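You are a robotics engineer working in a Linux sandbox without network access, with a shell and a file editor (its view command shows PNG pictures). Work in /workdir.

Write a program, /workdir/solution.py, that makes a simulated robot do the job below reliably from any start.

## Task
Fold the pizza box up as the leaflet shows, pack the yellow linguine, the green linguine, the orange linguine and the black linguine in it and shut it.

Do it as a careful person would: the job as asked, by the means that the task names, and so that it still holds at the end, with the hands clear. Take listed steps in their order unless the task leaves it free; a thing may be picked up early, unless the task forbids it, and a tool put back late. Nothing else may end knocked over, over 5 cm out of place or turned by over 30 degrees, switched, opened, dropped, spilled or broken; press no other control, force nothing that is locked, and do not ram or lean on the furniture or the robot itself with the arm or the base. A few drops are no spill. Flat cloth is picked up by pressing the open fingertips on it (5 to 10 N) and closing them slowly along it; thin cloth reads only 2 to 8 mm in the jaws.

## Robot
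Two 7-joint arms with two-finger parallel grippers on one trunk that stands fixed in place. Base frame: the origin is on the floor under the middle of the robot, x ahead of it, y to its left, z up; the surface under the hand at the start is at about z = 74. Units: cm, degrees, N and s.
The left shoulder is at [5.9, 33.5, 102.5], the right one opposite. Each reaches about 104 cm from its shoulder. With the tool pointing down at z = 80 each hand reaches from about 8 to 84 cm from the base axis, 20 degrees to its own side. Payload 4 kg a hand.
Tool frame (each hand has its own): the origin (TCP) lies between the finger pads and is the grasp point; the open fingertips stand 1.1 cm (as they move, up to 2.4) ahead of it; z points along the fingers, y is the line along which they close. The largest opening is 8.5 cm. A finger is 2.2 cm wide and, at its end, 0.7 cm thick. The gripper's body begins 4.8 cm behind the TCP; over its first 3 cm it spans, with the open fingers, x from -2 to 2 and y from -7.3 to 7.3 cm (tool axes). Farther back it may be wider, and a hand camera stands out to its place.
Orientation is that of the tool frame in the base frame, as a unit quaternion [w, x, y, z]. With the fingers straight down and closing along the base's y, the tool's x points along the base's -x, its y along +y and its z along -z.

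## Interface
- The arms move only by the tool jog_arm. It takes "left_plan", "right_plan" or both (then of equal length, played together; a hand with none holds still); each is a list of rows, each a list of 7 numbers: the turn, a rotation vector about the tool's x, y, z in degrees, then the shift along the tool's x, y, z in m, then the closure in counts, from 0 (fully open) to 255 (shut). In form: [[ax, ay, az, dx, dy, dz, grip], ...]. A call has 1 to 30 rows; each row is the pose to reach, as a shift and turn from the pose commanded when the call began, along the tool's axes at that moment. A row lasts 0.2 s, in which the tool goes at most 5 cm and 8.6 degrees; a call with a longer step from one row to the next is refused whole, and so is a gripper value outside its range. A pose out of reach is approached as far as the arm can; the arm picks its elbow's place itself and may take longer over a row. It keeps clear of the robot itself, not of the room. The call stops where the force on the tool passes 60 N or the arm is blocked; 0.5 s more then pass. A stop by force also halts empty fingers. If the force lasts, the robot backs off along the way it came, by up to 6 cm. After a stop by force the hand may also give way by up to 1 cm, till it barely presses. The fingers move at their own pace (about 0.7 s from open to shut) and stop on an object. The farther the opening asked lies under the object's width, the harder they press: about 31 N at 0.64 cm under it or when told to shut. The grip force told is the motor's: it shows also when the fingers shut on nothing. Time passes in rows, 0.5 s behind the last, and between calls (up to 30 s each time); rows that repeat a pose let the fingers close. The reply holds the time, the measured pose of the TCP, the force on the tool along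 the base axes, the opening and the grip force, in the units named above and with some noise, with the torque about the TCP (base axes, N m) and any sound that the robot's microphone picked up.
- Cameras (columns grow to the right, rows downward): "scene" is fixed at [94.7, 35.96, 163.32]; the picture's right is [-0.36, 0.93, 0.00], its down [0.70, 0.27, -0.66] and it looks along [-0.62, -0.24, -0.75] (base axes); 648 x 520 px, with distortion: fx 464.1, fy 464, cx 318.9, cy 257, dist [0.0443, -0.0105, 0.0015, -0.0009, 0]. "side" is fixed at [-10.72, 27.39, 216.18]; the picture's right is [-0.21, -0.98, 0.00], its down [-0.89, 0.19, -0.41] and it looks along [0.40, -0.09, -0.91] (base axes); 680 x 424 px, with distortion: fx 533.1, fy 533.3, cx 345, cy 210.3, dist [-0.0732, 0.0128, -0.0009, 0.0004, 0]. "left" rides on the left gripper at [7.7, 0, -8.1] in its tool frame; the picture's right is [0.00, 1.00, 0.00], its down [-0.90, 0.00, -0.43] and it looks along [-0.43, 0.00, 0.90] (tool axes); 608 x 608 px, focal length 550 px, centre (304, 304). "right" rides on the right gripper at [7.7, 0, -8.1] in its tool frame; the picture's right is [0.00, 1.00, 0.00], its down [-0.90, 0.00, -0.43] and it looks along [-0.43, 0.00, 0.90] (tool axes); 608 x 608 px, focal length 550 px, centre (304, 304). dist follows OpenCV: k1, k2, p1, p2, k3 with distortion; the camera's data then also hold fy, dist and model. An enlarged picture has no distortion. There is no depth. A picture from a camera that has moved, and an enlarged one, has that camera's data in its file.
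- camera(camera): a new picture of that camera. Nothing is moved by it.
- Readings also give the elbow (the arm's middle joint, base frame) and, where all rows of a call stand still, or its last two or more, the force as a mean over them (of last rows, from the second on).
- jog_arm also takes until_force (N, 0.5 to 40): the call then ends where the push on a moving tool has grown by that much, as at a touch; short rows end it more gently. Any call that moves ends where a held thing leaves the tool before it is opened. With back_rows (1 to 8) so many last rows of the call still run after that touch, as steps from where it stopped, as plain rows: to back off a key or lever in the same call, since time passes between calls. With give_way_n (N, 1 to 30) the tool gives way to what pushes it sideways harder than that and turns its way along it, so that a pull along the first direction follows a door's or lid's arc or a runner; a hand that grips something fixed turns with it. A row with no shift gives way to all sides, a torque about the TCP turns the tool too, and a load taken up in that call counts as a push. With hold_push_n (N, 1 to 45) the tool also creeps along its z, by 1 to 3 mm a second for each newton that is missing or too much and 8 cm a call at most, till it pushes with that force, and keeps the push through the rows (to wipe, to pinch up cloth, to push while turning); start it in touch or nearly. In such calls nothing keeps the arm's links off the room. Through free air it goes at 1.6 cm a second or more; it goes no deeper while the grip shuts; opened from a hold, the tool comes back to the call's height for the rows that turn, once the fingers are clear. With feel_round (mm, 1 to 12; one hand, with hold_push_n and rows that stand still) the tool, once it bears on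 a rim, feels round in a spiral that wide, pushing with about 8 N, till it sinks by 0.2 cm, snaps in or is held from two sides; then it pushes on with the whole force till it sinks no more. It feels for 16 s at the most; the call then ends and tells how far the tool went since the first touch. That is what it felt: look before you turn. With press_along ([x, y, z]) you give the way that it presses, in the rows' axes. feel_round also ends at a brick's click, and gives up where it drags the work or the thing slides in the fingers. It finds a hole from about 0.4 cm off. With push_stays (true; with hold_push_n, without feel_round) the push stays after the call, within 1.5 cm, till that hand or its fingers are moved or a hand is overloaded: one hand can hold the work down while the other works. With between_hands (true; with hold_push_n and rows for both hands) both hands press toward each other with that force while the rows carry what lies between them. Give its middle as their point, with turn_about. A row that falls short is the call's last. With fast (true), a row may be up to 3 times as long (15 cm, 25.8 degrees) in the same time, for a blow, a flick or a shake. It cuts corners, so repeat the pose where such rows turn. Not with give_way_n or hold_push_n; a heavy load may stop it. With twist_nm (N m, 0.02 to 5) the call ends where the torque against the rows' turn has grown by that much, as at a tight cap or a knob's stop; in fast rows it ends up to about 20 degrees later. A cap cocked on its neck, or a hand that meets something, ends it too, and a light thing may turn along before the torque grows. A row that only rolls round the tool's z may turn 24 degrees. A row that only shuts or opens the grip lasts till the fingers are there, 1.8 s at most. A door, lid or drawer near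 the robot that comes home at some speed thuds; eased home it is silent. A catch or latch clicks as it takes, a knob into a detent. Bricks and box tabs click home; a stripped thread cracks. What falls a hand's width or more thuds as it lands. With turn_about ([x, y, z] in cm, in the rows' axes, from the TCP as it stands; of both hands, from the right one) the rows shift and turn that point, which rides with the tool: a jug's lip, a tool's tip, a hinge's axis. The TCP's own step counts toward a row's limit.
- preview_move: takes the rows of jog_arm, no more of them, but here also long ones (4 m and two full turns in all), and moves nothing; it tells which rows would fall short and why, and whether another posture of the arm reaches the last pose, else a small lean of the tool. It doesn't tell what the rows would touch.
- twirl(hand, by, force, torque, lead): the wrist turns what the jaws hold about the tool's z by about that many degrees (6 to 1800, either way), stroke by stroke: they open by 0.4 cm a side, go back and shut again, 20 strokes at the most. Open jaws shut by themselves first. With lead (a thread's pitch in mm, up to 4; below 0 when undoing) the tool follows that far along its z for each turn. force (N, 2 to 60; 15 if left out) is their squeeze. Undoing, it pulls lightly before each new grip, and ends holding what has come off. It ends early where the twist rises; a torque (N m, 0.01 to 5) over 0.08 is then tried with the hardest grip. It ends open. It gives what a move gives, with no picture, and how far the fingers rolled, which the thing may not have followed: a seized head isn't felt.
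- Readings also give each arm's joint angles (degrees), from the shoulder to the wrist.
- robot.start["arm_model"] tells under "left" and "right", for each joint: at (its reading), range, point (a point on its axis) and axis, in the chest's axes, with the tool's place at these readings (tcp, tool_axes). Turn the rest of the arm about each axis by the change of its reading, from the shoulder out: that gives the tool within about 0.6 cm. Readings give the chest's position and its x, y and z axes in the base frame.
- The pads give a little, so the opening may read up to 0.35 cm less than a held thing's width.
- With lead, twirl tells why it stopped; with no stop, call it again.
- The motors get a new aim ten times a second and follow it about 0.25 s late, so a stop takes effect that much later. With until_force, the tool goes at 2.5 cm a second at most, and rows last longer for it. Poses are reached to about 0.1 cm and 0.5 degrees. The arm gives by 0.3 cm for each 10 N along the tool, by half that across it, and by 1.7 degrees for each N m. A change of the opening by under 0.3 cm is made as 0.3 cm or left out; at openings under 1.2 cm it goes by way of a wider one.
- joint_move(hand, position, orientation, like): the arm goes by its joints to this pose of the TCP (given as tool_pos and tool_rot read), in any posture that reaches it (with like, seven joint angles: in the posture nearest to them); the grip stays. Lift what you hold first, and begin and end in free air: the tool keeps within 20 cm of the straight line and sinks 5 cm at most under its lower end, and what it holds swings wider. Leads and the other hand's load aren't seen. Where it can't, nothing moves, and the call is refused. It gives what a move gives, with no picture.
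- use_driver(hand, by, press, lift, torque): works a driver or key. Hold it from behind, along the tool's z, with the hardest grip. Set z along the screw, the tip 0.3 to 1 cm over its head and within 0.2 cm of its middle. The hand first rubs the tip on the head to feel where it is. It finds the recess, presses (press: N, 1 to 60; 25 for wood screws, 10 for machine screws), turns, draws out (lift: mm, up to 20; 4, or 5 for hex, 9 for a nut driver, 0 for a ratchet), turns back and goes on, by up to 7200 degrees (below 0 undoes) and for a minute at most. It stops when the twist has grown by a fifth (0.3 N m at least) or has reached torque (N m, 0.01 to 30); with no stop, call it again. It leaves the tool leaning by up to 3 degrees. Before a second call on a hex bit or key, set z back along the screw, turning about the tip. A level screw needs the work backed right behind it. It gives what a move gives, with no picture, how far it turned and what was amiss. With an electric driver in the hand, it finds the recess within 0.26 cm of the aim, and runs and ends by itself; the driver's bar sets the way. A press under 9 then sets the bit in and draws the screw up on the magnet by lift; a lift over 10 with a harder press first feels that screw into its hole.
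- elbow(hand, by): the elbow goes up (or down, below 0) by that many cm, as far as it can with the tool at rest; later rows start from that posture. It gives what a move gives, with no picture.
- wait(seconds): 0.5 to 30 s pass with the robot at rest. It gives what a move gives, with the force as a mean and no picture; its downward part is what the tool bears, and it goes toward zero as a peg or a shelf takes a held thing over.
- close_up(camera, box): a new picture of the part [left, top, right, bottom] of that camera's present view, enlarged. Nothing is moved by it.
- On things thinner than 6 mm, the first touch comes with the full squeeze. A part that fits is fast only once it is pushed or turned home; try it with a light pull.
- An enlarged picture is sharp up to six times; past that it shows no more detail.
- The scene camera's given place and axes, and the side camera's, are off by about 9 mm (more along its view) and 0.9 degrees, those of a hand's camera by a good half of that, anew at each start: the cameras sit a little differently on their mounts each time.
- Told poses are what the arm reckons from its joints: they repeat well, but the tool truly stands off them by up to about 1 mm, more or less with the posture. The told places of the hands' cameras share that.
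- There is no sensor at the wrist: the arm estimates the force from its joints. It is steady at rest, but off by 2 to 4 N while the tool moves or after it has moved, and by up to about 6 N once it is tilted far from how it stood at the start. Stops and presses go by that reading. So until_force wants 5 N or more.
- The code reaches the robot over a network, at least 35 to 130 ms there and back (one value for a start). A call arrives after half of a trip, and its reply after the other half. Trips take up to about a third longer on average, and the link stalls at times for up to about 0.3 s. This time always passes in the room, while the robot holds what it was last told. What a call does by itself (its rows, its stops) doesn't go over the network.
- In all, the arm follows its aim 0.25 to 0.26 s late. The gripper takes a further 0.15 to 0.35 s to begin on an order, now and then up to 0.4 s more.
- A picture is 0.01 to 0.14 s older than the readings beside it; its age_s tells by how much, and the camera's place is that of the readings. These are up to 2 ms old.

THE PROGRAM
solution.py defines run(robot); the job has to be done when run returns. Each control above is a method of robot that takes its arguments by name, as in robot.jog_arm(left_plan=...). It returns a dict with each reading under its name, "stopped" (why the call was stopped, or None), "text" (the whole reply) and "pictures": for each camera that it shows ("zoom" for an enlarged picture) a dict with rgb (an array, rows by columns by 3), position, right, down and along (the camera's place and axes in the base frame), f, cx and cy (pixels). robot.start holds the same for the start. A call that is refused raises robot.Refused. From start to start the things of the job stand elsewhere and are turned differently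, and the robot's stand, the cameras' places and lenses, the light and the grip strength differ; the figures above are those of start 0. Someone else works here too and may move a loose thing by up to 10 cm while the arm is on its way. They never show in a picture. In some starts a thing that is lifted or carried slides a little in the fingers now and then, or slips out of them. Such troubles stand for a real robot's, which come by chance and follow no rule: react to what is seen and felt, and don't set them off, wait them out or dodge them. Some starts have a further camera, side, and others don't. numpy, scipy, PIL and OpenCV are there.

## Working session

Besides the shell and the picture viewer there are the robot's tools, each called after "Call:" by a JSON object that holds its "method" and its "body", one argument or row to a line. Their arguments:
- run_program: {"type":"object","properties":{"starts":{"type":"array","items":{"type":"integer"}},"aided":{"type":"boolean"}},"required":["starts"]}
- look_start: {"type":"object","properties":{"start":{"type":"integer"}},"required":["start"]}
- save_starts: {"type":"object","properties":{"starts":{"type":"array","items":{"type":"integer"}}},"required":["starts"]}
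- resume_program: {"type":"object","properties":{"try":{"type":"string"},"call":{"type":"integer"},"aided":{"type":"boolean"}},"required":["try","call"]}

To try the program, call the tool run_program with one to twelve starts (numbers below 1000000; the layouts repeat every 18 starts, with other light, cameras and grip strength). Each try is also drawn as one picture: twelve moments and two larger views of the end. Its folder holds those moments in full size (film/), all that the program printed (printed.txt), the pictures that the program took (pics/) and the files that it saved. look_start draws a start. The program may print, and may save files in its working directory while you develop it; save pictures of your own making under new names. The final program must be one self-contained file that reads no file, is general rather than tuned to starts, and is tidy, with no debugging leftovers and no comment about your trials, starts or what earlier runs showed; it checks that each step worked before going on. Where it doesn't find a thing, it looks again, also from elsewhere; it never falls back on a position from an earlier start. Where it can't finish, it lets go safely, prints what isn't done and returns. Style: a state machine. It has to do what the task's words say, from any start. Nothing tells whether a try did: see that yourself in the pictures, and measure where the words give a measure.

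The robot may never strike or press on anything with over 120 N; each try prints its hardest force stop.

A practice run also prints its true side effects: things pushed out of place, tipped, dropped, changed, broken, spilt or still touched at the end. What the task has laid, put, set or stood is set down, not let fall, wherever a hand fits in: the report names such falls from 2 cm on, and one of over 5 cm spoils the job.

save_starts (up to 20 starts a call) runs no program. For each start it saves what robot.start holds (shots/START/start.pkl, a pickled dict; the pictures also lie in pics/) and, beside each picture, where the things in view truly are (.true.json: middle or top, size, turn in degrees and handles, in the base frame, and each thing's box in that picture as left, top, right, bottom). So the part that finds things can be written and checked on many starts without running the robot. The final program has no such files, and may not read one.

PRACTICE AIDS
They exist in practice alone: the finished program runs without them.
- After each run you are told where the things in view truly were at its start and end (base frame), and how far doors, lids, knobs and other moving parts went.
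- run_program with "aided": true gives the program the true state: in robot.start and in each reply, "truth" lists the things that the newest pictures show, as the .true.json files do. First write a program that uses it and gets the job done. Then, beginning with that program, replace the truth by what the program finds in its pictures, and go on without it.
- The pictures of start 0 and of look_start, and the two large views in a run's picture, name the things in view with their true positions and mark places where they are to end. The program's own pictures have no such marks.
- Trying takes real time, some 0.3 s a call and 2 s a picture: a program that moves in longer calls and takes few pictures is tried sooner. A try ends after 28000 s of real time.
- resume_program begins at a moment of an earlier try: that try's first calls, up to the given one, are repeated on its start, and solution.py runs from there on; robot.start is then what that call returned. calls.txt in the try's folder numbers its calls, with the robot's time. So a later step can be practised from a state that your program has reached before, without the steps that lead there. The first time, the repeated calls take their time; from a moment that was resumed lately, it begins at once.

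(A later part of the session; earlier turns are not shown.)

```bash
cd /workdir; sed -n 431,860p src/50_job.py
```

```text
        points = [(edge.depth + 0.9, 6), (edge.depth + 0.9, 0.9), (edge.depth + 0.9, 0), (edge.depth + 0.6, table),
                  *arc, (edge.depth + 1, edge.top), (edge.depth + 1, 7)]
        return [self.edge_pose(name, *point, WIDE, lean) for point in points]

    def crack(self, name):
        """Break a flat panel's crease: push a finger pad against its cut edge, and lift the edge by friction."""
        arms, hand = self.arms, STATIONS[EDGES[name].station][0]
        lean = arms.choose(hand, lambda lean: self.crack_path(name, lean), self.edge_leans(name))
        over, near, down, *_ = self.crack_path(name, lean)
        arms.go(hand, over)
        arms.approach(hand, near)
        table = arms.feel(hand, down)
        path = self.crack_path(name, lean, np.clip(table, -0.4, 0.3) - 0.08)[3:]
        self.expect(any_angle(name))
        arms.stroke(hand, path[:-2], 0.4)
        if arms.width(hand) > WIDE + 0.13:
            self.expect([{name: 22}])
        self.note(f'cracked {table:.2f} {np.round(lean)}', *HANDS)
        arms.stroke(hand, path[-2:], 1.5)

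    def bend_path(self, name, lean):
        depth, angle = EDGES[name].depth, self.bends[name]

        def point(fold):
            cos, sin = np.cos(np.radians(fold)), np.sin(np.radians(fold))
            if fold < 90:
                return depth * cos + 0.15 * sin - 0.3, max(0.25, 0.15 + depth * sin - 0.95)
            return (depth - 0.95) * cos + 0.15 * sin - 0.3, 0.15 + (depth - 0.95) * sin
        points = [(depth + 0.6, 6), (depth + 0.6, 0.35), *map(point, np.linspace(12, angle, 22)),
                  *map(point, np.linspace(angle, 70, 8)), (depth * 0.34 + 0.8, 7)]
        return [self.edge_pose(name, *p, NARROW, lean) for p in points]

    def bend(self, name):
        """Fold a cracked panel far over and keep it there a while, so that its crease takes a set."""
        arms, hand = self.arms, STATIONS[EDGES[name].station][0]
        path = self.bend_path(name, arms.choose(hand, lambda lean: self.bend_path(name, lean), self.edge_leans(name)))
        arms.go(hand, path[0])
        arms.approach(hand, path[1])
        self.expect(any_angle(name))
        arms.stroke(hand, path[2:24])
        arms.wait(5)
        self.note('bent', hand)
        arms.stroke(hand, path[24:], 1.5)

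    def raise_edge(self, name, bend):
        """Crack a panel's crease where that is still needed, and bend the panel over."""
        edge = EDGES[name]
        self.count_try('raising the ' + name)
        if self.box.folds[name] < CRACKED:
            self.get_ready(edge.crack_hold, edge.station)
        if self.box.folds[name] < CRACKED:
            self.crack(name)
            self.look(edge.station)
        if self.box.folds[name] >= CRACKED:
            self.get_ready(edge.bend_hold, edge.station)
            bend(name)
            self.look(edge.station)

    # -------------------------------------------------------------------------- the leaflet's steps

    def side(self):
        def effort(name):
            return self.arms.shortfall('right', self.crack_path(name, vec(0, 0)))
        self.raise_edge(min((name for name in SIDES if self.box.folds[name] <= UP), key=effort), self.bend)
        return self.next_state()

    def ear(self):
        """Sweep an ear of a raised side inward with the shut fingers."""
        name = next(name for name in EARS if self.box.folds[name] < UP)
        self.count_try('folding the ' + name)
        sx, sy, az = EARS[name]
        hold, station = ('floor, from behind', 'front') if sy > 0 else ('floor, front half', 'sides')
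        self.get_ready(hold, station)
        arms, hand, wall = self.arms, STATIONS[station][0], np.radians(80)
        up, inward, along = vec(sx * np.cos(wall), 0, np.sin(wall)), vec(-sx * np.sin(wall), 0, np.cos(wall)), vec(0, sy, 0)
        crease, axes = vec(sx * 8.15, sy * 8.33, 0.15) + up * 2.7, turn(Z * az)

        def pose(lean, fold, gap=0.0, rise=0.0):
            """At first the fingers lean outward and push low, or they would fold the side and not its ear."""
            cos, sin, late = np.cos(np.radians(fold)), np.sin(np.radians(fold)), np.clip((fold - 45) / 55, 0, 1)
            normal = along * sin - inward * cos
            half = 1.1 * abs(axes[:, 0] @ normal) + abs(axes[:, 1] @ normal)
            point = crease + 3 * (along * cos + inward * sin) + normal * (0.15 + half + gap)
            return tips(self.box, (*point[:2], 1 + late + rise), az, lean + (sx * 8 * (1 - late), 0))

        def poses(lean):
            folds = [*np.linspace(0, 142, 20), *np.linspace(142, 75, 7)]
            return [pose(lean, 0, 1.2, 5.5), pose(lean, 0, 1), *(pose(lean, fold) for fold in folds), pose(lean, 75, 0.5), pose(lean, 75, 0.5, 6.5)]
        path = poses(arms.choose(hand, poses, leans(90 * sy, sizes=(8, 16, 24, 32, 38)) + leans(90 * sy + 45 * sx * sy, -90 * sy, 0)))
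        arms.go(hand, path[0])
        arms.approach(hand, path[1])
        self.expect(any_angle(name))
        arms.stroke(hand, path[2:22], 1.2)
        arms.wait(5)
        self.note('ear', hand)
        arms.stroke(hand, path[22:], 2)
        self.look(station)
        return self.next_state()

    def inner_wall(self):
        """Crease the inner wall while the front wall still lies on the table."""
        def fold_over(name):
            over = [(19, 6, 20), (19, 0.6, 20), (17.5, 0.6, 20), (16.3, 1.6, 20), (15, 2.4, 20), (13.5, 2.8, 20), (12.3, 2.7, 15),
                    (11.5, 2.3, 10), (11, 1.7, 5), (10.8, 1.2, 0), (10.8, 0.8, 0), (11, 1.7, 5), (12, 3, 15), (14, 4, 20), (16, 7, 20)]
            path = [front_pad(self.box, 0, *p, 0) for p in over]
            self.arms.go('left', path[0])
            self.arms.approach('left', path[1])
            self.expect(any_angle(name))
            self.arms.stroke('left', path[2:-4], 0.7)
            self.arms.wait(5)
            self.note('inner', 'left')
            self.arms.stroke('left', path[-4:])
        self.raise_edge('inner wall', fold_over)
        return self.next_state()

    def front_wall(self):
        """Raise the front wall, roll the inner wall down over the ears, and press its tabs into the slots."""
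        self.count_try('latching the front wall')
        self.get_ready('floor, from behind', 'front')
        arms, x = self.arms, -3.5
        if self.box.folds['front wall'] < 30:
            lift = [(15.2, 7, 10), (15.2, 0.8, 10), (15.2, 0.15, 10), (12.9, 0.15, 10), (12.8, 1, 10), (12.5, 2, 10), (11.9, 3, 12), (11.4, 3, 18)]
        else:
            lift = [(13.8, 7, 28), (13.8, 1.8, 28), (12, 2.2, 28)]
        path = [front_pad(self.box, x, *p, WIDE) for p in (*lift, (10, 3.6, 28), (8.8, 4, 35))]
        arms.go('left', path[0])
        arms.approach('left', path[1])
        self.expect([LATCHED] + [{'front wall': angle, 'wall top': top, 'inner wall': 86} for angle in (0, 20, 40, 56) for top in (0, 30)], 'front')
        clicks = arms.clicks
        try:
            arms.stroke('left', path[2:], 0.5)
            self.note('raised', 'left')
            arms.stroke('left', [front_pad(self.box, x, 8.8, 4, 35, 3.7)] * 4)
            for y, z, lean in ((5.6, 4.6, 25), (5.7, 3.6, 18), (6, 2.8, 10), (6.5, 2.2, 5), (7.1, 1.6, 0), (7.7, 1.1, 0), (8.3, 0.9, 0)):
                width = (8.85 - y) / np.cos(np.radians(lean))
                arms.stroke('left', [front_pad(self.box, x, 8.85, z - width * np.sin(np.radians(lean)), lean, width)] * 3, 0.5)
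            self.note('rolled', 'left')
            if 0.7 < arms.width('left') < 2.5:
                self.press_tabs_home(x)
        finally:
            arms.stroke('left', [front_pad(self.box, x, 9.2, 1.5, 0, width) for width in (2, 3, 4, 5, 6, 7)])
            arms.lift('left', 10)
        if arms.clicks >= clicks + 2:
            self.expect([LATCHED])
        self.look('front')
        return self.next_state()

    def press_tabs_home(self, x):
        """While the left hand keeps the rolled wall together, the right presses on its top."""
        arms = self.arms
        arms.jaws('left', 1.3)
        arms.stroke('left', [front_pad(self.box, x, 8.85, 1.5, 0, 1.3)] * 2, 0.5)
        self.let_go('right')
        arms.jaws('left', 0.7, 6)
        self.note('pinched', 'left')
        self.box = self.box.shifted(*(self.box.axes[:2, 1] * (self.box.local(arms.pose('left')[:3])[1] - 8.3)))

        def poses(lean):
            return [tips(self.box, point, -90, lean) for point in ((5.3, -4, 9), (5.3, 8.25, 8), (5.3, 8.25, 6), (5.3, 8.25, 4.4))]
        behind, over, near, down = poses(arms.choose('right', poses, ((22, -8), (18, -16), (12, -24))))
        arms.travel('right', [behind, over, near])
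        clicks = arms.clicks
        arms.feel('right', down)
        arms.lean_on('right', 42)
        self.note('pressed', 'left', 'right')
        for squeeze in (0.7, 0.3, 0.6, 0.0):
            arms.jaws('left', squeeze, 6)
            self.note(f'jaw {squeeze}', 'left', 'right')
            arms.jaws('left', 1.3, 8)
            self.note(f'jaw eased', 'left', 'right')
            if arms.clicks >= clicks + 2:
                break
        arms.lift('right', 4)
        arms.travel('right', [behind])
        self.stand_back('right')

    def lid_edge(self):
        """Raise a wing or the flap. A wing has to end just short of upright, to slip into the tray and stay there."""
        name = self.low_lid_edges()[0]
        if self.box.folds[name] > UP:
            self.bends[name] = min(self.bends[name] + (WING_UP - self.box.folds[name]) / SPRING_BACK, 162)
        self.raise_edge(name, self.bend)
        return self.next_state()

    def get_behind_lid(self, angle):
        via = [tips(self.box, (0, -35, 20), 45, (0, -10)), tips(self.box, (0, -35, 14), 90, (0, -40))]
        start = behind_lid(self.box, angle, 0.3)
        self.arms.go('right', via[0])
        self.arms.travel('right', [via[1], backed(start, 7)])
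        self.arms.stroke('right', [start], 2)

    def leave_lid(self):
        self.arms.settle('right')
        self.arms.travel('right', [backed(self.arms.aim['right'], 6), tips(self.box, (0, -35, 20), 90, (0, -30))])

    def lift_lid(self):
        """Break the back wall's crease, and not the lid's, by swinging the lid up by a wing."""
        arms, box = self.arms, self.box

        def poses(variant):
            grasp = on_wing(box, *variant, 3)
            return [backed(grasp, 7), grasp, *(on_wing(box.folded({'back wall': angle, 'lid': 0}), *variant, 0)
                                               for angle in (10, 20, 30, 40, 50, 60, 50, 40, 26) if angle > box.lid_angle)]
        over, grasp, *arc = poses(arms.choose('right', poses, [(name, lean) for lean in (30, 22, 38) for name in WINGS]))
        arms.go('right', over)
        arms.approach('right', grasp)
        arms.jaws('right', 0)
        self.note('wing pinched', 'right')
        if arms.width('right') < 0.12:
            raise Trouble('the jaws missed the wing')
        arms.stroke('right', arc[:-3], 1.5, carrying=True)
        arms.wait(4)
        self.note('lifted', 'right', 'left')
        arms.stroke('right', arc[-3:], 1.5)
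        arms.jaws('right', 3, 3)
        arms.stroke('right', [backed(arms.aim['right'], 9)], 2)

    def back_wall(self):
        """Lift the lid off the table, then push the back wall upright from behind."""
        self.count_try('raising the back wall')
        arms = self.arms
        self.get_ready('floor, front half', 'lid')
        self.expect([{'back wall': wall, 'lid': lid} for wall, lid in ((0, 0), (12, 0), (22, 0), (32, 0), (42, 0), (7, 44))], 'tray')
        if self.box.lid_angle < 15:
            self.lift_lid()
        self.get_behind_lid(14)
        self.note('behind', 'right')
        arms.stroke('right', [behind_lid(self.box, angle) for angle in (25, 40, 50, 60, 70, 80, 90, 98)], 1.5)
        arms.wait(5)
        arms.stroke('right', [behind_lid(self.box, angle) for angle in (90, 75, 60, 45, 28)], 2.5, 6)
        self.leave_lid()
        self.let_go('left', 12)
        self.look('tray')
        return self.next_state()

    def grip_nest(self, colour, down, up):
        """Shut the jaws gently on a nest, and note the way back in case it cannot be brought to its place."""
        self.arms.jaws('left', NEST_GRIP)
        self.note('gripped', 'left')
        if not NEST_GRIP + 0.12 < self.arms.width('left') < 6:
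            self.arms.jaws('left', 7.6)
            raise Trouble(f'the jaws missed the {colour} linguine')
        self.way_back = [up, opened(down, NEST_GRIP)]

    def set_nest_down(self, colour, way, low):
        arms = self.arms
        try:
            arms.stroke('left', way, 2.5, 8, carrying=True)
            if arms.stroke('left', [low], 0.4, until_force=6, carrying=True) and arms.aim['left'][2] > low[2] + 2.2:
                raise Trouble(f'something is in the way of the {colour} linguine')
        finally:
            self.nests[colour] = backed(arms.aim['left'], -1.2)[:3]
        self.note('low', 'left')
        self.way_back = []
        arms.jaws('left', 6.3, 3)

    def lay_flat(self, colour, nest, axis):
        """Take a nest that has fallen onto its rim, and turn it over where it first stood."""
        home = self.homes.get(colour, nest)

        def poses(variant):
            pick, put, (lean, turned) = variant

            def at(z, width):
                return round_nest(vec(*nest[:2], self.box.z + z), pick, lean, width)
            low = round_nest(home, put, turned, NEST_GRIP)
            return [at(8, 7.6), at(1.2, 7.6), at(7.2, NEST_GRIP), moved(low, Z * 6), low, opened(moved(low, Z * 9), 6.3)]
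        picks = sorted((wrap(axis + flip + 70) - 70 for flip in (0, 180)), key=lambda az: abs(az + 70))
        variants = [(pick, put, both) for both in ((0, 50), (-10, 45), (10, 58)) for pick in picks for put in (-90, -45, -135, 0)]
        over, down, up, across, low, away = poses(self.arms.choose('left', poses, variants))
        self.arms.go('left', over)
        self.arms.approach('left', down)
        self.grip_nest(colour, down, up)
        self.set_nest_down(colour, [up, across], low)
        self.arms.travel('left', [away])

    def carry_path(self, nest, goal):
        """The places of a nest's underside on its way to over its goal: just high enough for the walls, and lower inside."""
        track = np.linspace(nest, goal, int(np.linalg.norm(goal - nest) / 2.4) + 2)
        track[:, 2] = self.box.z + np.interp(np.abs(self.box.local(track)[:, :2]).max(axis=1), (4, 7.5, 9.5), (5, 5.6, 6.4))
        track[:3, 2] = np.maximum(track[:3, 2], nest[2] + 1)
        return track

    def pack(self):
        """Take the next nest and set it down in a free corner of the tray."""
        arms, colour = self.arms, self.unpacked()[0]
        self.count_try(f'packing the {colour} linguine', 8)
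        nest, axis = self.find_nest(colour)
        if axis is not None:
            self.note(f'tipped {colour} {np.round(nest, 1)} {axis:.0f}')
            self.lay_flat(colour, nest, axis)
            return 'pack'
        others = [base for name, base in self.nests.items() if name != colour]
        taken = [at[:2] for name, at in self.in_tray.items() if name != colour]
        slot = max(SLOTS, key=lambda slot: min([np.linalg.norm(slot - at) for at in taken] + [5.5]))
        goal, put = self.box.world((*slot, CARD + 0.1)), self.box.yaw - 45
        track = self.carry_path(nest, goal)

        def poses(variant):
            pick, lean = variant
            carried = [round_nest(base, az, lean, NEST_GRIP) for base, az in zip(track, np.linspace(pick, put, len(track)))]
            return [round_nest(nest + Z * 5, pick, lean, 7.6), round_nest(nest, pick, lean, 7.6), *carried,
                    round_nest(goal, put, lean, NEST_GRIP), round_nest(goal + Z * 9, put, lean, 6.3)]
        variants = [(az, lean) for lean in (0, 10, -7, 20, -14, 30, 38) for az in jaw_headings(nest, others, self.box)[::2]]
        over, down, *way, low, away = poses(arms.choose('left', poses, variants))
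        arms.go('left', over)
        seen = find_nests(self.view('left'), nest[2])
        self.note(f'{colour} {np.round(nest, 1)} {np.round(seen.get(colour, nest * 0) - nest, 1)}')
        if colour not in seen or np.linalg.norm(seen[colour] - nest) > 1.5:
            self.nests.update(seen)
            return 'pack'
        arms.approach('left', down)
        ground = arms.feel('left', moved(down, Z * -(1.1 + BOARD))) - BOARD
        down = moved(down, Z * ground * (ground > -BOARD - 0.35))
        arms.stroke('left', [down] * 2)
        self.note(f'ground {ground:.2f}', 'left')
        self.grip_nest(colour, down, way[0])
        self.homes.setdefault(colour, nest)
        self.set_nest_down(colour, way, low)
        arms.travel('left', [away])
        self.look('tray')
        return self.next_state()

    def shut(self):
        """Push the lid over, tuck its flap in behind the front wall, and press it home."""
        self.count_try('shutting the lid')
        arms, box = self.arms, self.box

        def push_lid(*angles, stride):
            if arms.stroke('right', [behind_lid(box, angle) for angle in angles], stride, until_force=16):
                raise Trouble('the lid jams')
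        self.press_front_wall(7.7, (0, 45), 12)
        self.get_behind_lid(min(box.folds['back wall'], 50) - 12)
        self.expect(LID_STATES, 'tray')
        push_lid(*range(40, 140, 10), 142, stride=0.5)
        self.note('142', 'right')
        arms.settle('left')
        arms.stroke('left', [moved(arms.aim['left'], Z * 0.8)], 0.5)
        arms.settle('left')
        arms.travel('left', [tips(box, (0, 11.5, 5.3), -90, (0, 60))])
        push_lid(150, 158, 166, stride=0.4)
        self.note('166', 'right')
        arms.stroke('left', [tips(box, (0, y, 5), -90, (0, 60)) for y in (9.2, 7.8)], 0.3)
        self.note('tucked', 'left')
        push_lid(171, stride=0.3)
        self.note('171', 'right')
        arms.travel('left', [tips(box, (0, 11, 5.3), -90, (0, 60)), tips(box, (0, 15, 10), -90, (0, 50))])
        push_lid(177, 183, stride=0.3)
        arms.wait(6)
        self.note('183', 'right')
        arms.stroke('right', [behind_lid(box, 172)], 0.3)
        self.leave_lid()
        self.seat_front_wall()
        self.look('tray')
        return self.next_state()

    def over_front_wall(self, y, lean):
        return [tips(self.box, (0, y, z), -90, lean) for z in (9, 5.8, WALL_HEIGHT)]

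    def press_front_wall(self, y, lean, force):
        over, near, down = self.over_front_wall(y, lean)
        self.arms.go('left', over)
        self.arms.approach('left', near)
        height = self.arms.feel('left', down)
        self.note(f'on top {height:.2f}', 'left')
        if height < -0.42:
            raise Trouble('the front wall is not under the hand')
        self.arms.lean_on('left', force)

    def seat_front_wall(self):
        """Press the top of the front wall level again, as its tabs have some play in their slots."""
        self.press_front_wall(8, self.arms.choose('left', lambda lean: self.over_front_wall(8, lean), leans(180, 135)), 25)
        self.note('seated', 'left')
        self.arms.lift('left', 8)

    # -------------------------------------------------------------------------- getting clear

    def put_back(self):
        """Set a nest that is still in the jaws down where it was taken."""
        arms, way, self.way_back = self.arms, self.way_back, []
        if way and arms.width('left') > NEST_GRIP + 0.12:
            arms.stroke('left', [moved(arms.aim['left'], Z * max(way[0][2] - arms.aim['left'][2], 0)), way[0]], 2.5, 8)
            arms.stroke('left', way[1:], 0.4, until_force=6)
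            arms.jaws('left', 7.6)

    def clear_hands(self):
        """Let go of everything, and draw each hand out the way its fingers point."""
        arms = self.arms
        self.put_back()
        for hand in sorted(HANDS, key=self.holds.__contains__):
            self.let_go(hand)
            arms.settle(hand)
            if 0.12 < arms.width(hand) < 3:
                arms.jaws(hand, arms.width(hand) + 2.5)
            if arms.aim[hand][2] < self.box.z + 22:
                arms.stroke(hand, [arms.within_reach(hand, backed(arms.aim[hand], 7))], 1.5)
                arms.travel(hand, [moved(arms.aim[hand], Z * max(self.box.z + 26 - arms.aim[hand][2], 0))])

    def recover(self):
        self.count_try('starting over after a mishap', 15)
        self.clear_hands()
        for hand in HANDS:
            with suppress(Trouble):
                self.arms.travel(hand, [vec(*self.arms.aim[hand][:4], 0, 0, self.arms.aim[hand][6])])
        return 'find'

    def finish(self):
        """Take the hands clear, and tell what is left undone."""
        try:
            self.clear_hands()
        except Trouble as trouble:
            print(f'the hands may not be clear: {trouble}')
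        undone = [f'the {colour} linguine is not packed' for colour in self.unpacked()]
        if not self.box.latched or self.box.folds['back wall'] < 30:
            undone.insert(0, 'the box is not folded up')
        if not self.is_shut():
            undone.append('the box is not shut')
        print('; '.join(undone) or 'the box is folded up, packed and shut')
        return 'done'


def run(robot):
    Job(robot).run()
```

```bash
cd /workdir; cat src/30_vision.py src/35_nests.py
```

```text
# ---------------------------------------------------------------------------------------------- seeing the box

class View:
    """A picture with its camera. `mount` corrects the told camera: a shift and a turn along its own axes."""

    def __init__(self, picture, camera, mount, width=None):
        self.camera = camera
        self.rgb = np.asarray(picture['rgb'], np.float32)
        red, green, blue = np.moveaxis(self.rgb + 6, 2, 0)
        self.tint = np.log(red / blue)
        self.light = np.log((red + green + blue) / 3)
        self.grey = np.percentile(self.tint[::4, ::4], 25)
        self.told = np.asarray(picture['position'], float), np.column_stack([picture[k] for k in ('right', 'down', 'along')])
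        self.f = picture['f']
        self.centre = vec(picture['cx'], picture['cy']) - 0.5
        self.set_mount(mount)
        self.free = np.ones(self.tint.shape, np.float32)
        if width is not None:
            rows, columns = np.indices(self.tint.shape)
            aside = np.abs(columns - self.centre[0])
            below = rows - 400 - 3 * width
            self.free *= (below < 0) | (aside < 25 * width - 30 - 0.1 * below) | (aside > 27 * width + 50 + 1.1 * below)

    def set_mount(self, mount):
        position, axes = self.told
        self.position, self.axes = position + axes @ mount[:3], axes @ turn(mount[3:])

    def project(self, points):
        seen = (points - self.position) @ self.axes
        return self.centre + self.f * seen[..., :2] / np.maximum(seen[..., 2:], 1e-3)

    def rays(self, pixels):
        flat = (pixels - self.centre) / self.f
        return np.concatenate([flat, np.ones_like(flat[..., :1])], axis=-1) @ self.axes.T

    def at_height(self, pixels, z):
        rays = self.rays(pixels)
        return self.position + rays * ((z - self.position[2]) / np.minimum(rays[..., 2:], -1e-3))

    def shows(self, pixels, margin=0):
        return ((pixels >= margin) & (pixels <= vec(*self.tint.shape[::-1]) - 1 - margin)).all(axis=-1)

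    @staticmethod
    def sample(image, pixels):
        return cv2.remap(image, pixels.astype(np.float32), None, cv2.INTER_LINEAR, borderMode=cv2.BORDER_REPLICATE)


def first_hit(frames, origin, rays):
    """For each ray, the multiple of it at which it first meets card."""
    R, t = frames
    start = np.einsum('kji,kj->ki', R, origin - t)
    way = np.einsum('kji,nj->kni', R, rays)
    reach = (CARD / 2 - start[:, None, 2]) / np.where(np.abs(way[..., 2]) < 1e-6, 1e-6, way[..., 2])
    met = label_at(start[:, None] + way * reach[..., None]) == np.arange(len(R))[:, None]
    return np.where(met & (reach > 0), reach, np.inf).min(axis=0)


class Rim:
    """The points of the box's edges that a view can show: those against the table, and those that bare their flutes."""

    def __init__(self, box, view):
        frames = R, t = box.frames()
        pick = np.flatnonzero((RIM_CREASE < 0) | (vec(*box.folds.values())[RIM_CREASE] > 50))
        owner, creased = RIM_OWNER[pick], RIM_CREASE[pick] >= 0
        middle = np.einsum('nij,nj->ni', R[owner], RIM_PLACE[pick]) + t[owner]
        outward = np.einsum('nij,nj->ni', R[owner], RIM_OUT[pick])
        facing = (unit(view.position - middle) * R[owner, :, 2]).sum(axis=1)
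        lift = np.sign(facing)[:, None] * CARD / 2
        point = middle + lift * R[owner, :, 2]
        pixel = view.project(point)
        along = np.cross(R[owner, :, 2], outward)
        normal = unit(view.project(point + 0.05 * along) - pixel)[:, ::-1] * (1, -1)
        normal *= np.sign(((view.project(point + 0.05 * outward) - pixel) * normal).sum(axis=1))[:, None]
        cut = np.maximum(((view.project(2 * middle - point) - pixel) * normal).sum(axis=1), 0) * ~creased
        clear = first_hit(frames, view.position, middle - 0.05 * outward - view.position) > 0.995
        clear &= np.abs((unit(view.position - middle) * along).sum(axis=1)) < 0.8
        beyond = [np.isinf(first_hit(frames, view.position, view.rays(pixel + normal * (cut[:, None] + d)))) for d in (3, 7)]
        skyline = beyond[0] & beyond[1] & (np.abs(facing) > np.where(creased, 0.6, 0.12))
        fluted = (np.abs(RIM_OUT[pick, 0]) > 0.85) & (cut > 3.5)
        keep = clear & (skyline | fluted) & view.shows(pixel, 10)
        keep &= view.sample(view.free, pixel[:, None])[:, 0] > 0.5
        self.owner, self.local = owner[keep], (RIM_PLACE[pick] + lift * Z)[keep]
        self.pixel, self.normal, self.cut = pixel[keep], normal[keep], cut[keep]
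        self.skyline, self.fluted, self.view = skyline[keep], fluted[keep], view

    def strips(self, image, steps, sideways):
        """The image round each point, by sideways shift, point and step along the normal."""
        line = self.pixel[:, None] + self.normal[:, None] * steps[..., None]
        across = self.normal[:, None, ::-1] * (1, -1)
        return np.array([self.view.sample(image, line + across * d) for d in sideways])

    def measure(self, window):
        """How far along its normal the picture shows each point's edge, in pixels; NaN where it shows none."""
        if not len(self.owner):
            return np.zeros(0)
        flutes = self.find_flutes(window)
        return np.where(np.isfinite(flutes), flutes, self.find_steps(window))

    def find_steps(self, window):
        steps = np.arange(-window - 6, window + 20)
        tint, light = (self.strips(image, steps, range(-2, 3)).mean(axis=0) for image in (self.view.tint, self.view.light))
        rows = np.arange(len(tint))[:, None]
        at = np.arange(5, 2 * window + 8)[None]
        far = at + np.minimum(np.round(self.cut).astype(int), 11)[:, None] + 3
        outside = (tint[rows, far] + tint[rows, far + 2]) / 2
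        drop = (tint[rows, at - 3] + tint[rows, at - 4]) / 2 - outside
        dark = light[rows, at - 3] - light[rows, far + 2]
        plain = np.abs(light[rows, at - 2] - light[rows, at - 5]) < 0.25
        d_light, d_tint = (v[rows, at - 1] - v[rows, at + 1] for v in (light, tint))
        strength = np.hypot(np.where(self.cut[:, None] > 1.5, np.maximum(d_light, 0), d_light), 1.5 * np.maximum(d_tint, 0))
        onto_table = (drop > 0.18) & (drop < 1.2) & (dark < 1.2) & (outside < self.view.grey + 0.42)
        return best_peak(strength, plain & (strength > 0.12) & onto_table & self.skyline[:, None])

    def find_flutes(self, window):
        steps = np.arange(-window - 1, window + 2) + self.cut[:, None] / 2
        light = self.strips(self.view.light, steps, range(-10, 11, 2))
        rough = ndimage.gaussian_filter1d(np.abs(np.diff(light, axis=0)).mean(axis=0), 1.5, axis=1)
        warm = self.strips(self.view.tint, steps, range(-10, 11, 4)).mean(axis=0) > self.view.grey + 0.15
        return best_peak(rough, (rough > 0.1) & warm & self.fluted[:, None])


def best_peak(strength, allowed):
    """For each row, how far from its middle the highest allowed peak lies; NaN where there is none."""
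    before, here, after = strength[:, :-2], strength[:, 1:-1], strength[:, 2:]
    good = (here >= before) & (here > after) & allowed[:, 1:-1]
    place = np.arange(here.shape[1]) - here.shape[1] // 2 + 0.5 * (before - after) / np.minimum(before - 2 * here + after, -1e-6)
    return np.where(good.any(axis=1), place[np.arange(len(here)), np.argmax(here * good, axis=1)], np.nan)


class Fit(NamedTuple):
    box: Box
    found: int         # the edge points that the pictures confirm
    expected: int      # those that they ought to
    doubt: float       # how loosely they pin the box down

    def score(self):
        return self.found - 0.5 * (self.expected - self.found)

    @property
    def share(self):
        return self.found / max(self.expected, 100)

    @property
    def sound(self):
        return self.share > 0.6 and self.doubt < 0.05


def fit_box(box, views, free=None, mounts=None, windows=(16, 10, 6, 3, 3)):
    """Fit the box's outline to the views.

    `free` gives the folds that are fitted too, each with its expected spread; `mounts` (camera: correction) are
    improved in place.
    """
    free, cameras = free or {}, list(mounts or ())
    start = np.concatenate([[box.x, box.y, box.yaw], [box.folds[name] for name in free], *[mounts[c] for c in cameras]])
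    spread = np.concatenate([[3, 3, 10], list(free.values()), [0.5] * 6 * len(cameras)])
    expected = np.where(np.arange(len(start)) < 3 + len(free), start, 0)

    def unpack(state):
        for k, camera in enumerate(cameras):
            mounts[camera] = state[3 + len(free) + 6 * k:][:6]
        for view in views:
            if view.camera in cameras:
                view.set_mount(mounts[view.camera])
        return Box(*state[:3], box.z, {**box.folds, **dict(zip(free, state[3:]))})

    def misses(state, rims, offsets):
        R, t = unpack(state).frames()
        return np.concatenate([
            ((rim.view.project(np.einsum('nij,nj->ni', R[rim.owner], rim.local) + t[rim.owner]) - rim.pixel) * rim.normal).sum(axis=1)
            - offset for rim, offset in zip(rims, offsets)])

    state = start.copy()
    for window in windows:
        rims = [Rim(unpack(state), view) for view in views]
        offsets = [rim.measure(window) for rim in rims]
        miss = misses(state, rims, offsets)
        found = np.isfinite(miss)
        slope = np.column_stack([(misses(state + d, rims, offsets) - miss)[found] / 0.01 for d in np.eye(len(state)) * 0.01])
        step = np.zeros(len(state))
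        for scale in np.geomspace(window, max(window / 5, 0.7), 6):
            weight = 1 / (1 + ((miss[found] + slope @ step) / scale) ** 2) ** 2
            step = -np.linalg.solve(slope.T @ (slope * weight[:, None]) + np.diag(4 / spread ** 2),
                                    slope.T @ (miss[found] * weight) + 4 * (state - expected) / spread ** 2)
        state = state + step
    close = np.abs(np.nan_to_num(misses(state, rims, offsets), nan=99)) < 1.8
    firmness = slope[close[found], :3].T @ slope[close[found], :3]
    doubt = np.sqrt(np.diag(np.linalg.inv(firmness + 1e-3 * np.eye(3)))) @ (1, 1, 0.3)
    return Fit(unpack(state), int(close.sum()), len(close), doubt)


class Chart:
    """A grid on the table top, onto which views are laid."""

    def __init__(self, x_range, y_range, z, cell=0.5):
        self.z, self.cell = z, cell
        self.x, self.y = np.meshgrid(np.arange(*x_range, cell), np.arange(*y_range, cell), indexing='ij')

    def lay(self, view, image, height=0.0):
        """The image as seen from above, and which cells the view shows."""
        pixels = view.project(np.stack([self.x, self.y, np.full_like(self.x, self.z + height)], axis=-1))
        blur = max(0.4 * self.cell * view.f / max(view.position[2] - self.z - height, 5), 0.5)
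        shown = view.shows(pixels, 2) & (view.sample(view.free, pixels) > 0.99)
        return view.sample(cv2.GaussianBlur(image, (0, 0), blur), pixels), shown

    def stamp(self, polygons, radius):
        """A square patch round the origin with the polygons filled in."""
        half = int(radius / self.cell)
        patch = np.zeros((2 * half + 1,) * 2, np.uint8)
        for polygon in polygons:
            corners = (np.asarray(polygon)[:, 1::-1] / self.cell + half) * 16
            cv2.fillPoly(patch, [corners.round().astype(np.int32)], 1, shift=4)
        return patch.astype(np.float32)

    @staticmethod
    def correlate(image, patch):
        return cv2.filter2D(image.astype(np.float32), -1, patch.astype(np.float32), borderType=cv2.BORDER_CONSTANT)


def silhouette(box, eye):
    """The panels' shadows on the table, as cast from the eye, about the box's origin."""
    shadows = []
    for panel, R, t in zip(PANELS.values(), *box.frames()):
        corners = np.column_stack([panel.outline, np.full(len(panel.outline), CARD / 2)]) @ R.T + t
        shadows.append(eye + (corners - eye) * (eye[2] - box.z) / np.maximum(eye[2] - corners[:, 2:], 5) - box.origin)
    return shadows


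def search_box(box, views, chart, yaws):
    """The place and yaw at which the box's outline best meets the steps of tint in the views."""
    slopes = []
    for view in views:
        tint, shown = chart.lay(view, view.tint, CARD)
        slope = np.array(np.gradient(tint)) * ndimage.binary_erosion(shown)
        slope *= np.minimum(1, 0.15 / np.maximum(np.hypot(*slope), 1e-6))
        slopes.append(ndimage.gaussian_filter(slope, (0, 1, 1)))
    if max(box.folds.values()) < 5:
        views, slopes = views[:1], [np.sum(slopes, axis=0)]
    best = (-np.inf, box)
    for yaw in yaws:
        turned, score = Box(box.x, box.y, yaw, box.z, box.folds), 0
        for view, slope in zip(views, slopes):
            outline = np.gradient(ndimage.gaussian_filter(chart.stamp(silhouette(turned, view.position), 40), 1))
            score = score + chart.correlate(slope[0], outline[0]) + chart.correlate(slope[1], outline[1])
        cell = np.unravel_index(np.argmax(score), score.shape)
        if score[cell] > best[0]:
            best = score[cell], Box(chart.x[cell], chart.y[cell], yaw, box.z, box.folds)
    return best[1]


def best_fit(box, views, guesses, swing=24):
    """Fit the box with each of the guesses at its folds, and keep the one that the views bear out best.

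    Where none fits well at the expected place, the box is searched for round about, turned by up to `swing`.
    """
    starts = [box.folded(guess) for guess in guesses]
    angles = np.array([list(start.folds.values()) for start in starts])
    free = {name: 10 if np.ptp(column) > 5 else 3 for name, column in zip(NAMES, angles.T) if column.max() > 5}

    def fit(start, **options):
        return fit_box(start, views, {name: free[name] for name in free if not (start.latched and name in LATCHED)}, **options)
    fits = [fit(start) for start in starts]
    if max(fits, key=Fit.score).share < 0.85:
        fits += [fit(start, windows=(7, 5, 3, 3)) for start in starts]
        chart = Chart((box.x - 40, box.x + 40), (box.y - 55, box.y + 55), box.z)
        fits += [fit(search_box(start, views, chart, box.yaw + np.arange(-swing, swing + 1, 3))) for start in starts]
    return max(fits, key=Fit.score)


def lid_gape(box, views):
    """How steeply the lid rises toward the front, from its print as two views show it; None if they don't match."""
    x, along = np.meshgrid(np.arange(-7, 7, 0.12), np.arange(1, 15, 0.12))
    prints = [cv2.GaussianBlur(view.light, (0, 0), 1.2) - cv2.GaussianBlur(view.light, (0, 0), 6) for view in views]

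    def match(slope, rise):
        points = box.world(np.stack([x, along * np.cos(np.radians(slope)) - 8.6,
                                     along * np.sin(np.radians(slope)) + WALL_HEIGHT + rise], axis=-1))
        pixels = [view.project(points) for view in views]
        a, b = (View.sample(image, at) for image, at in zip(prints, pixels))
        free = np.all([view.sample(view.free, at) > 0.99 for view, at in zip(views, pixels)], axis=0)
        return float(unit(a[free]) @ unit(b[free]))
    likeness, slope = max((match(slope, rise), slope) for slope in range(-8, 40) for rise in np.arange(-0.8, 0.9, 0.2))
    return slope if likeness > 0.6 else None


def clutter(box, views, chart):
    """For each cell, 0 where the table is bare or under the box, 1 where it is not, and between where it is unseen."""
    bare, seen = np.zeros((2, *chart.x.shape))
    cells = np.stack([chart.x, chart.y, np.full_like(chart.x, box.z)], axis=-1)
    for view in views:
        (tint, shown), (light, _) = (chart.lay(view, image) for image in (view.tint, view.light))
        covered = np.isfinite(first_hit(box.frames(), view.position, cells.reshape(-1, 3) - view.position)).reshape(shown.shape)
        near = ndimage.distance_transform_edt(~covered) * chart.cell
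        beside = shown & (near > 1.5) & (near < 4)
        if not covered.any() or beside.sum() < 50:
            continue
        smooth = cv2.GaussianBlur(view.light, (0, 0), 1.0)
        sharp, _ = chart.lay(view, cv2.dilate(np.hypot(*np.gradient(smooth)), np.ones((5, 5), np.uint8)))
        plain = (np.abs(tint - np.percentile(tint[beside], 35)) < 0.17) & (sharp < 0.07) & (light > np.median(light[beside]) - 1.0)
        bare += shown & (plain | (near < 1.5))
        seen += shown
    return np.where(seen > 0, bare < 0.5 * seen, 0.2)


def plan_work_place(box, blocked, chart):
    """The place for the box that leaves room for the hands and lies well within their reach."""
    def patch(x0, x1, y0, y1, yaw):
        return chart.stamp([np.array([(x0, y0, 0), (x1, y0, 0), (x1, y1, 0), (x0, y1, 0)]) @ turn(Z * yaw).T], 42)

    def outside(value, low, high):
        return np.maximum(np.maximum(low - value, value - high), 0)

    best = (np.inf, box)
    for yaw in (0, -4, 4, -8, 8):
        room = sum(weight * np.maximum(patch(-13 - more, 16 + more, -33 - more, 14 + more, yaw),
                                       patch(-8 - more, 8 + more, 0, 20.5 + more, yaw))
                   for more, weight in ((0, 1.0), (1.5, 0.2), (3.5, 0.03)))
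        cost = chart.correlate(blocked, room) * chart.cell ** 2 + 0.08 * abs(yaw)
        cost += 0.06 * outside(chart.x, 43, 46) ** 2 + 0.02 * outside(chart.y, -20, -14) ** 2
        cost += 0.02 * np.hypot(chart.x - box.x, chart.y - box.y)
        cost += 0.5 * outside(np.hypot(chart.x - 6, chart.y - 28.5), 0, 66) ** 2
        cost[(outside(chart.x, 35, 52) > 0) | (outside(chart.y, -32, 0) > 0)] = np.inf
        cell = np.unravel_index(np.argmin(cost), cost.shape)
        if cost[cell] < best[0]:
            best = cost[cell], Box(chart.x[cell], chart.y[cell], yaw, box.z, box.folds)
    return best[1]


# ---------------------------------------------------------------------------------------------- seeing the nests

NEST_RADIUS, RING_HEIGHT = 2.65, 2.25
# The logarithms of green over red and of blue over green, in the order in which the linguine is packed.
COLOURS = {'yellow': (-0.37, -1.12), 'green': (0.25, -0.83), 'orange': (-1.04, -0.75), 'black': (-0.1, -0.06)}
# The same for a nest's rim, which is paler than its shaded inside.
RIM_COLOURS = {'yellow': (-0.17, -0.9), 'green': (0.2, -0.78), 'orange': (-0.6, -0.98), 'black': (-0.08, -0.03)}


class Strands:
    """A view laid out finely at the height of the nests, with the direction of the strands in it."""
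    OFFSETS = np.tensordot((1, 1j), np.indices((91, 91)) - 45, 1) * 0.1

    def __init__(self, view, z):
        corners = view.at_height(vec(*view.tint.shape[::-1]) * [(0, 0), (0, 1), (1, 0), (1, 1)], z + RING_HEIGHT)[:, :2]
        corners = np.clip(corners, view.position[:2] - 45, view.position[:2] + 45)
        self.chart = Chart(*zip(corners.min(axis=0), corners.max(axis=0)), z, 0.1)
        (self.light, self.shown), (self.rgb, _) = (self.chart.lay(view, image, RING_HEIGHT) for image in (view.light, view.rgb))
        gx, gy = np.gradient(ndimage.gaussian_filter(self.light, 0.7))
        self.grain = np.array([gx ** 2 - gy ** 2, 2 * gx * gy]) * self.shown / (gx ** 2 + gy ** 2 + 0.04 ** 2)

    def mean(self, image, low, high, factor=1.0):
        """The mean of an image over a ring round each cell."""
        band = (np.abs(self.OFFSETS) >= low) & (np.abs(self.OFFSETS) < high)
        return self.chart.correlate(image, band * factor / band.sum())

    def circling(self, low, high):
        twice = 2 * np.angle(self.OFFSETS)
        return np.maximum(self.mean(self.grain[0], low, high, np.cos(twice)) + self.mean(self.grain[1], low, high, np.sin(twice)), 0)

    def disc(self, cell, radius):
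        return (np.hypot(self.chart.x - self.chart.x[cell], self.chart.y - self.chart.y[cell]) < radius) & self.shown


def find_nests(view, z):
    """For each colour that a view shows, the middle of the nest's underside, taken to lie at height z.

    A nest is a disc, darker than its ground and darkest in the middle, whose strands all circle that middle.
    """
    strands = Strands(view, z)
    mean, light, shown = strands.mean, strands.light, strands.shown
    rings = np.sqrt(strands.circling(0.6, 1.7) * strands.circling(1.7, 2.9))
    dark = mean(light * shown, 3.2, 4.4) / np.maximum(mean(shown, 3.2, 4.4), 0.1) - mean(light, 0, 2.4)
    core = mean(light, 0, 0.9) - mean(light, 1.2, 2.3)
    likeness = rings + 0.1 * np.clip(dark, 0, 2) - 0.3 * np.maximum(core, 0)
    peaks = (rings == ndimage.maximum_filter(rings, 41)) & (likeness > 0.41) & (mean(shown, 0, 2.4) > 0.7)
    nests = {}
    for cell in sorted(map(tuple, np.argwhere(peaks)), key=likeness.__getitem__):
        hue = np.diff(np.log(strands.rgb[strands.disc(cell, 2.2)].mean(axis=0) + 4))
        miss, colour = min((np.linalg.norm(hue - typical), colour) for colour, typical in COLOURS.items())
        if miss < 0.6 and (colour != 'black' or dark[cell] > 0.9):
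            nests[colour] = vec(strands.chart.x[cell], strands.chart.y[cell], z)
    return nests


def locate_nests(views, z):
    """The nests that both of two views from the same height show. They stand at height z unless they are seen well above it."""
    first, second = (find_nests(view, z) for view in views)
    baseline, midway = (views[1].position - views[0].position)[:2], (views[0].position + views[1].position) / 2
    nests = {}
    for colour in first.keys() & second.keys():
        middle = (first[colour] + second[colour]) / 2
        shift = max((first[colour] - second[colour])[:2] @ baseline / max(baseline @ baseline, 9), 0)
        rise = (midway - middle - Z * RING_HEIGHT) * shift / (1 + shift)
        nests[colour] = middle + rise if rise[2] > 1.8 else middle
    return nests


def find_tipped_nest(view, z, colour, others):
    """Where a nest of this colour stands on its rim, and the heading of its axis; None if the view shows none.

    From above, such a nest is an oblong patch of parallel strands that is unlike its ground on nearly all sides.
    """
    strands = Strands(view, z)
    chart, mean = strands.chart, strands.mean
    logs = np.log(cv2.GaussianBlur(strands.rgb, (0, 0), 2) + 4)
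    look = np.dstack([np.diff(logs), 0.5 * logs.mean(axis=2) * (colour == 'black')])
    inner = mean(look, 0, 1.3)
    unlike = np.sort([np.linalg.norm(inner - np.roll(look, (38 * heading(az)[:2]).astype(int), (0, 1)), axis=2)
                      for az in range(0, 360, 30)], axis=0)[3]
    grain = mean(strands.grain[0], 0, 1.8) + 1j * mean(strands.grain[1], 0, 1.8)
    likeness = np.tanh(unlike / 0.4) * np.abs(grain) * (mean(strands.shown, 0, 3) > 0.9) * (inner[..., 2] < 2.15)
    likeness *= np.linalg.norm((inner[..., :2] - RIM_COLOURS[colour]) * (2, 1), axis=2) < 0.42
    peaks = (likeness == ndimage.maximum_filter(likeness, 41)) & (likeness > 0.2)
    for cell in sorted(map(tuple, np.argwhere(peaks)), key=likeness.__getitem__, reverse=True):
        alike = (np.linalg.norm(look - inner[cell], axis=2) < 0.6 * unlike[cell]) & strands.disc(cell, 5)
        patches = ndimage.label(ndimage.binary_opening(ndimage.binary_closing(alike, iterations=4), iterations=5))[0]
        points = np.array([chart.x[patches == patches[cell]], chart.y[patches == patches[cell]]])
        width, length = 3.7 * np.sqrt(np.linalg.eigvalsh(np.cov(points)))
        middle = vec(*points.mean(axis=1), z)
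        if width > 2.6 and 3.9 < length < 6.6 and all(np.linalg.norm((middle - other)[:2]) > 3 for other in others):
            return middle, np.angle(grain[cell], deg=True) / 2
    return None
```

```bash
cd /workdir; cat dev/m_p69.py; echo ----; cat dev/build.sh; echo ----; cat dev/m_real.py 2>/dev/null; echo ----; cat dev/sub.py; echo ----; cat dev/t_ear.py; echo ----; cat dev/t74.py; echo ----; cat dev/lib.py; ls dev; ls runs | tail -30
```

```text
FIRST, LAST = 'probe', 'done'
RESUME = dict(folds={**LATCHED, 'near back ear': 82, 'far back ear': 82, 'near wing': 83, 'far wing': 83, 'flap': 77, 'back wall': 25}, widths={'left': 4.35, 'right': 3}, holds={'left': 'floor, front half'})
RealJob = TheJob
class TheJob(RealJob):
    def probe(s):
        arms = s.arms
        print('J', np.round(arms.read('right_joint angles')), 'elbow', arms.read('right_elbow'), 'sh', arms.shoulder['right'], 'box', s.box.x, s.box.y, s.box.yaw)
        call = arms.call
        def logged(control, **a):
            r = call(control, **a); print('  ', control, np.round(arms.read('right_joint angles')), np.round(arms.pose('right'))); return r
        arms.call = logged
        try: s.get_behind_lid(14)
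        except Trouble as e: print('T', e)
        return 'done'
----
#!/bin/bash
cd /workdir; cat src/*.py > solution.py
if [ -n "$1" ]; then cat dev/tail.py >> solution.py; for m in "$@"; do cat dev/m_$m.py >> solution.py; done; fi
python3 -m py_compile solution.py && wc -l solution.py
----
FIRST, LAST = 'find', 'done'
class TheJob(DevJob):
    def read_box(s, views):
        s.sync(len(views)); P = s.box
        s.data[-1].update(guesses=s.guesses, n=len(views))
        F = best_fit(s.box, views, s.guesses); B = F.box
        if F.sound: s.box = B
        o = f"{'look' if F.sound else 'UNSOUND'} {s.station} v{len(s.data) - 1} {F.found}/{F.expected} d{F.doubt:.3f} mv{B.gap(P):.1f} [" + ' '.join(f'{short(n)}={B.folds[n]:.0f}' for n in NAMES if abs(B.folds[n] - P.folds[n]) > 2.5) + ']'
        if AIDED:
            T = s.tb; at = vec(0, {'sides': -4, 'front': 8, 'lid': -23, 'tray': 0}[s.station], 0); e = T.local(B.world(at)) - at
            bad = [f'{short(n)} {B.folds[n]:.0f}/{s.true_folds[n]:.0f}' for n in NAMES if abs(B.folds[n] - s.true_folds[n]) > (6 if s.true_folds[n] > 60 else 12) and not (B.latched and s.true_folds['front wall'] > 85 and n in LATCHED) and not (B.lid_angle > 170 and n in ('back wall', 'flap'))]
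            o += f" {'ERR' if max(abs(e[0]), abs(e[1])) > 0.45 or bad else 'e'} {e[0]:.2f} {e[1]:.2f} {B.yaw - T.yaw:.1f} {' '.join(bad)}"
        s.note(o)
        return F.sound
    def read_tray(s, views):
        super().read_tray(views); print('tray', f'lid {s.box.lid_angle:.0f}', {c[0]: np.round(p, 1).tolist() for c, p in s.in_tray.items()})
----
B='/workdir/src/20_blank.py'; V='/workdir/src/30_vision.py'; N='/workdir/src/35_nests.py'; J='/workdir/src/50_job.py'; A='/workdir/src/40_arms.py'; G='/workdir/src/10_geom.py'
def sub(path, old, new, n=1):
    s=open(path).read(); assert s.count(old)>=1, (path, old[:60]); assert n==0 or s.count(old)==n, (old[:60], s.count(old)); open(path,'w').write(s.replace(old,new))
----
import glob
for f in sorted(glob.glob('/workdir/src/*.py')): exec(open(f).read())
class FA(Arms):
    def __init__(s): s.shoulder = {'left': vec(5.9, 33.5, 102.5), 'right': vec(5.9, -33.5, 102.5)}; s.aim = {'left': None, 'right': None}
    def choose(s, hand, make, variants):
        short = [s.shortfall(hand, make(v)) for v in variants]
        print('  ', [(np.round(np.hstack(variants[k])).astype(int).tolist(), round(float(short[k]), 1)) for k in np.argsort(short, kind='stable')[:6]]); raise Trouble()
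J = Job.__new__(Job); J.arms = FA(); J.tries = Counter(); J.get_ready = lambda *a: None
for x, y in ((38, -23.2), (38.4, -13.8), (38.3, -21), (40.5, -22), (42.3, -16), (43, -22), (36.5, -18), (46, -20)):
    J.box = Box(x, y, 0, 74).folded({'near side': 80, 'far side': 80}); J.tries.clear(); print(x, y, end='')
    try: J.ear()
    except Trouble: pass
----
exec(open('/workdir/dev/lib.py').read())
run = '065_start74'; ims = []
B = Box(47.63, -26.78, -27.6, 74)
for hand, names in (('left', ['025', '028', '032', '035']), ('right', ['042', '045', '049', '052'])):
    views = [pv(run, f'{n}_{hand}') for n in names]; mounts = {hand: np.zeros(6)}
    F = fit_box(B, views, mounts=mounts, windows=(48, 32, 20, 12, 8, 5, 3, 3))
    print(hand, F.found, F.expected, round(F.doubt, 3), np.round(mounts[hand], 2), np.round([F.box.x, F.box.y, F.box.yaw], 2), [round(float(v.grey), 2) for v in views])
    ims += [draw(v, F.box) for v in views]
    for v in views[:2]:
        print(' card', v.rgb[280:320, 280:320].mean((0, 1)).round(), 'sat', (v.rgb.max(2) > 253).mean().round(2))
tile(ims, 4, 390)
----
import pickle, sys, glob, time
for f in sorted(glob.glob('/workdir/src/[1-3]*.py')): exec(open(f).read())
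def draw(view, box, window=4, scale=1):
    im = cv2.resize(view.rgb.astype(np.uint8)[:, :, ::-1], None, fx=scale, fy=scale, interpolation=cv2.INTER_CUBIC).copy()
    rim = Rim(box, view); off = rim.measure(window)
    for p, n, o, s in zip(rim.pixel, rim.normal, off, rim.skyline):
        col = (0, 0, 255) if not np.isfinite(o) else (0, 255, 0) if abs(o) < 1.8 else (0, 255, 255)
        cv2.circle(im, tuple(np.round(((p + 0.5) * scale - 0.5) * 16).astype(int)), 20, col, -1, cv2.LINE_AA, 4)
    return im
def tile(ims, cols, w=None, name='/workdir/m.jpg'):
    if w: ims = [cv2.resize(i, (w, int(i.shape[0] * w / i.shape[1])), interpolation=cv2.INTER_AREA) for i in ims]
    ims = ims + [ims[0] * 0] * (-len(ims) % cols)
    cv2.imwrite(name, np.vstack([np.hstack(ims[i:i + cols]) for i in range(0, len(ims), cols)]))
import json
def pic(run, name):
    d = json.load(open(f'/workdir/runs/{run}/pics/{name}.json')); d['rgb'] = cv2.imread(f'/workdir/runs/{run}/pics/{name}.png')[:, :, ::-1]
    return d
def pv(run, name, w=8.5, mount=None):
    return View(pic(run, name), name.split('_')[1], np.zeros(6) if mount is None else mount, w)
base.py
build.sh
e1.py
e2.py
e3.py
e_close.py
final.py
flat.npy
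fsum.sh
lib.py
log.sh
m_drop.py
m_edge.py
m_hang.py
m_p69.py
m_real.py
m_res.py
m_truth.py
mock.py
mont.py
ortho.py
ov.py
show.sh
sol_v1.py
sub.py
sum.sh
t74.py
t_cal.py
t_cal2.py
t_cal3.py
t_cal4.py
t_cal5.py
t_ear.py
t_edge.py
t_edge2.py
t_edge_crops.py
t_expo.py
t_expo2.py
t_fit.py
t_flat.py
t_lay.py
t_looks.py
t_nest.py
t_outline.py
t_ov.py
t_pairs.py
t_plan.py
tail.py
059_start51
059_start52
059_start53
060_start49
061_start36
061_start38
061_start43
061_start46
062_start49
063_start49
064_start54
064_start55
064_start56
064_start57
064_start59
064_start60
064_start61
064_start63
064_start64
065_start58
065_start62
065_start65
065_start66
065_start67
065_start68
065_start69
065_start70
065_start71
065_start74
070_start69
```

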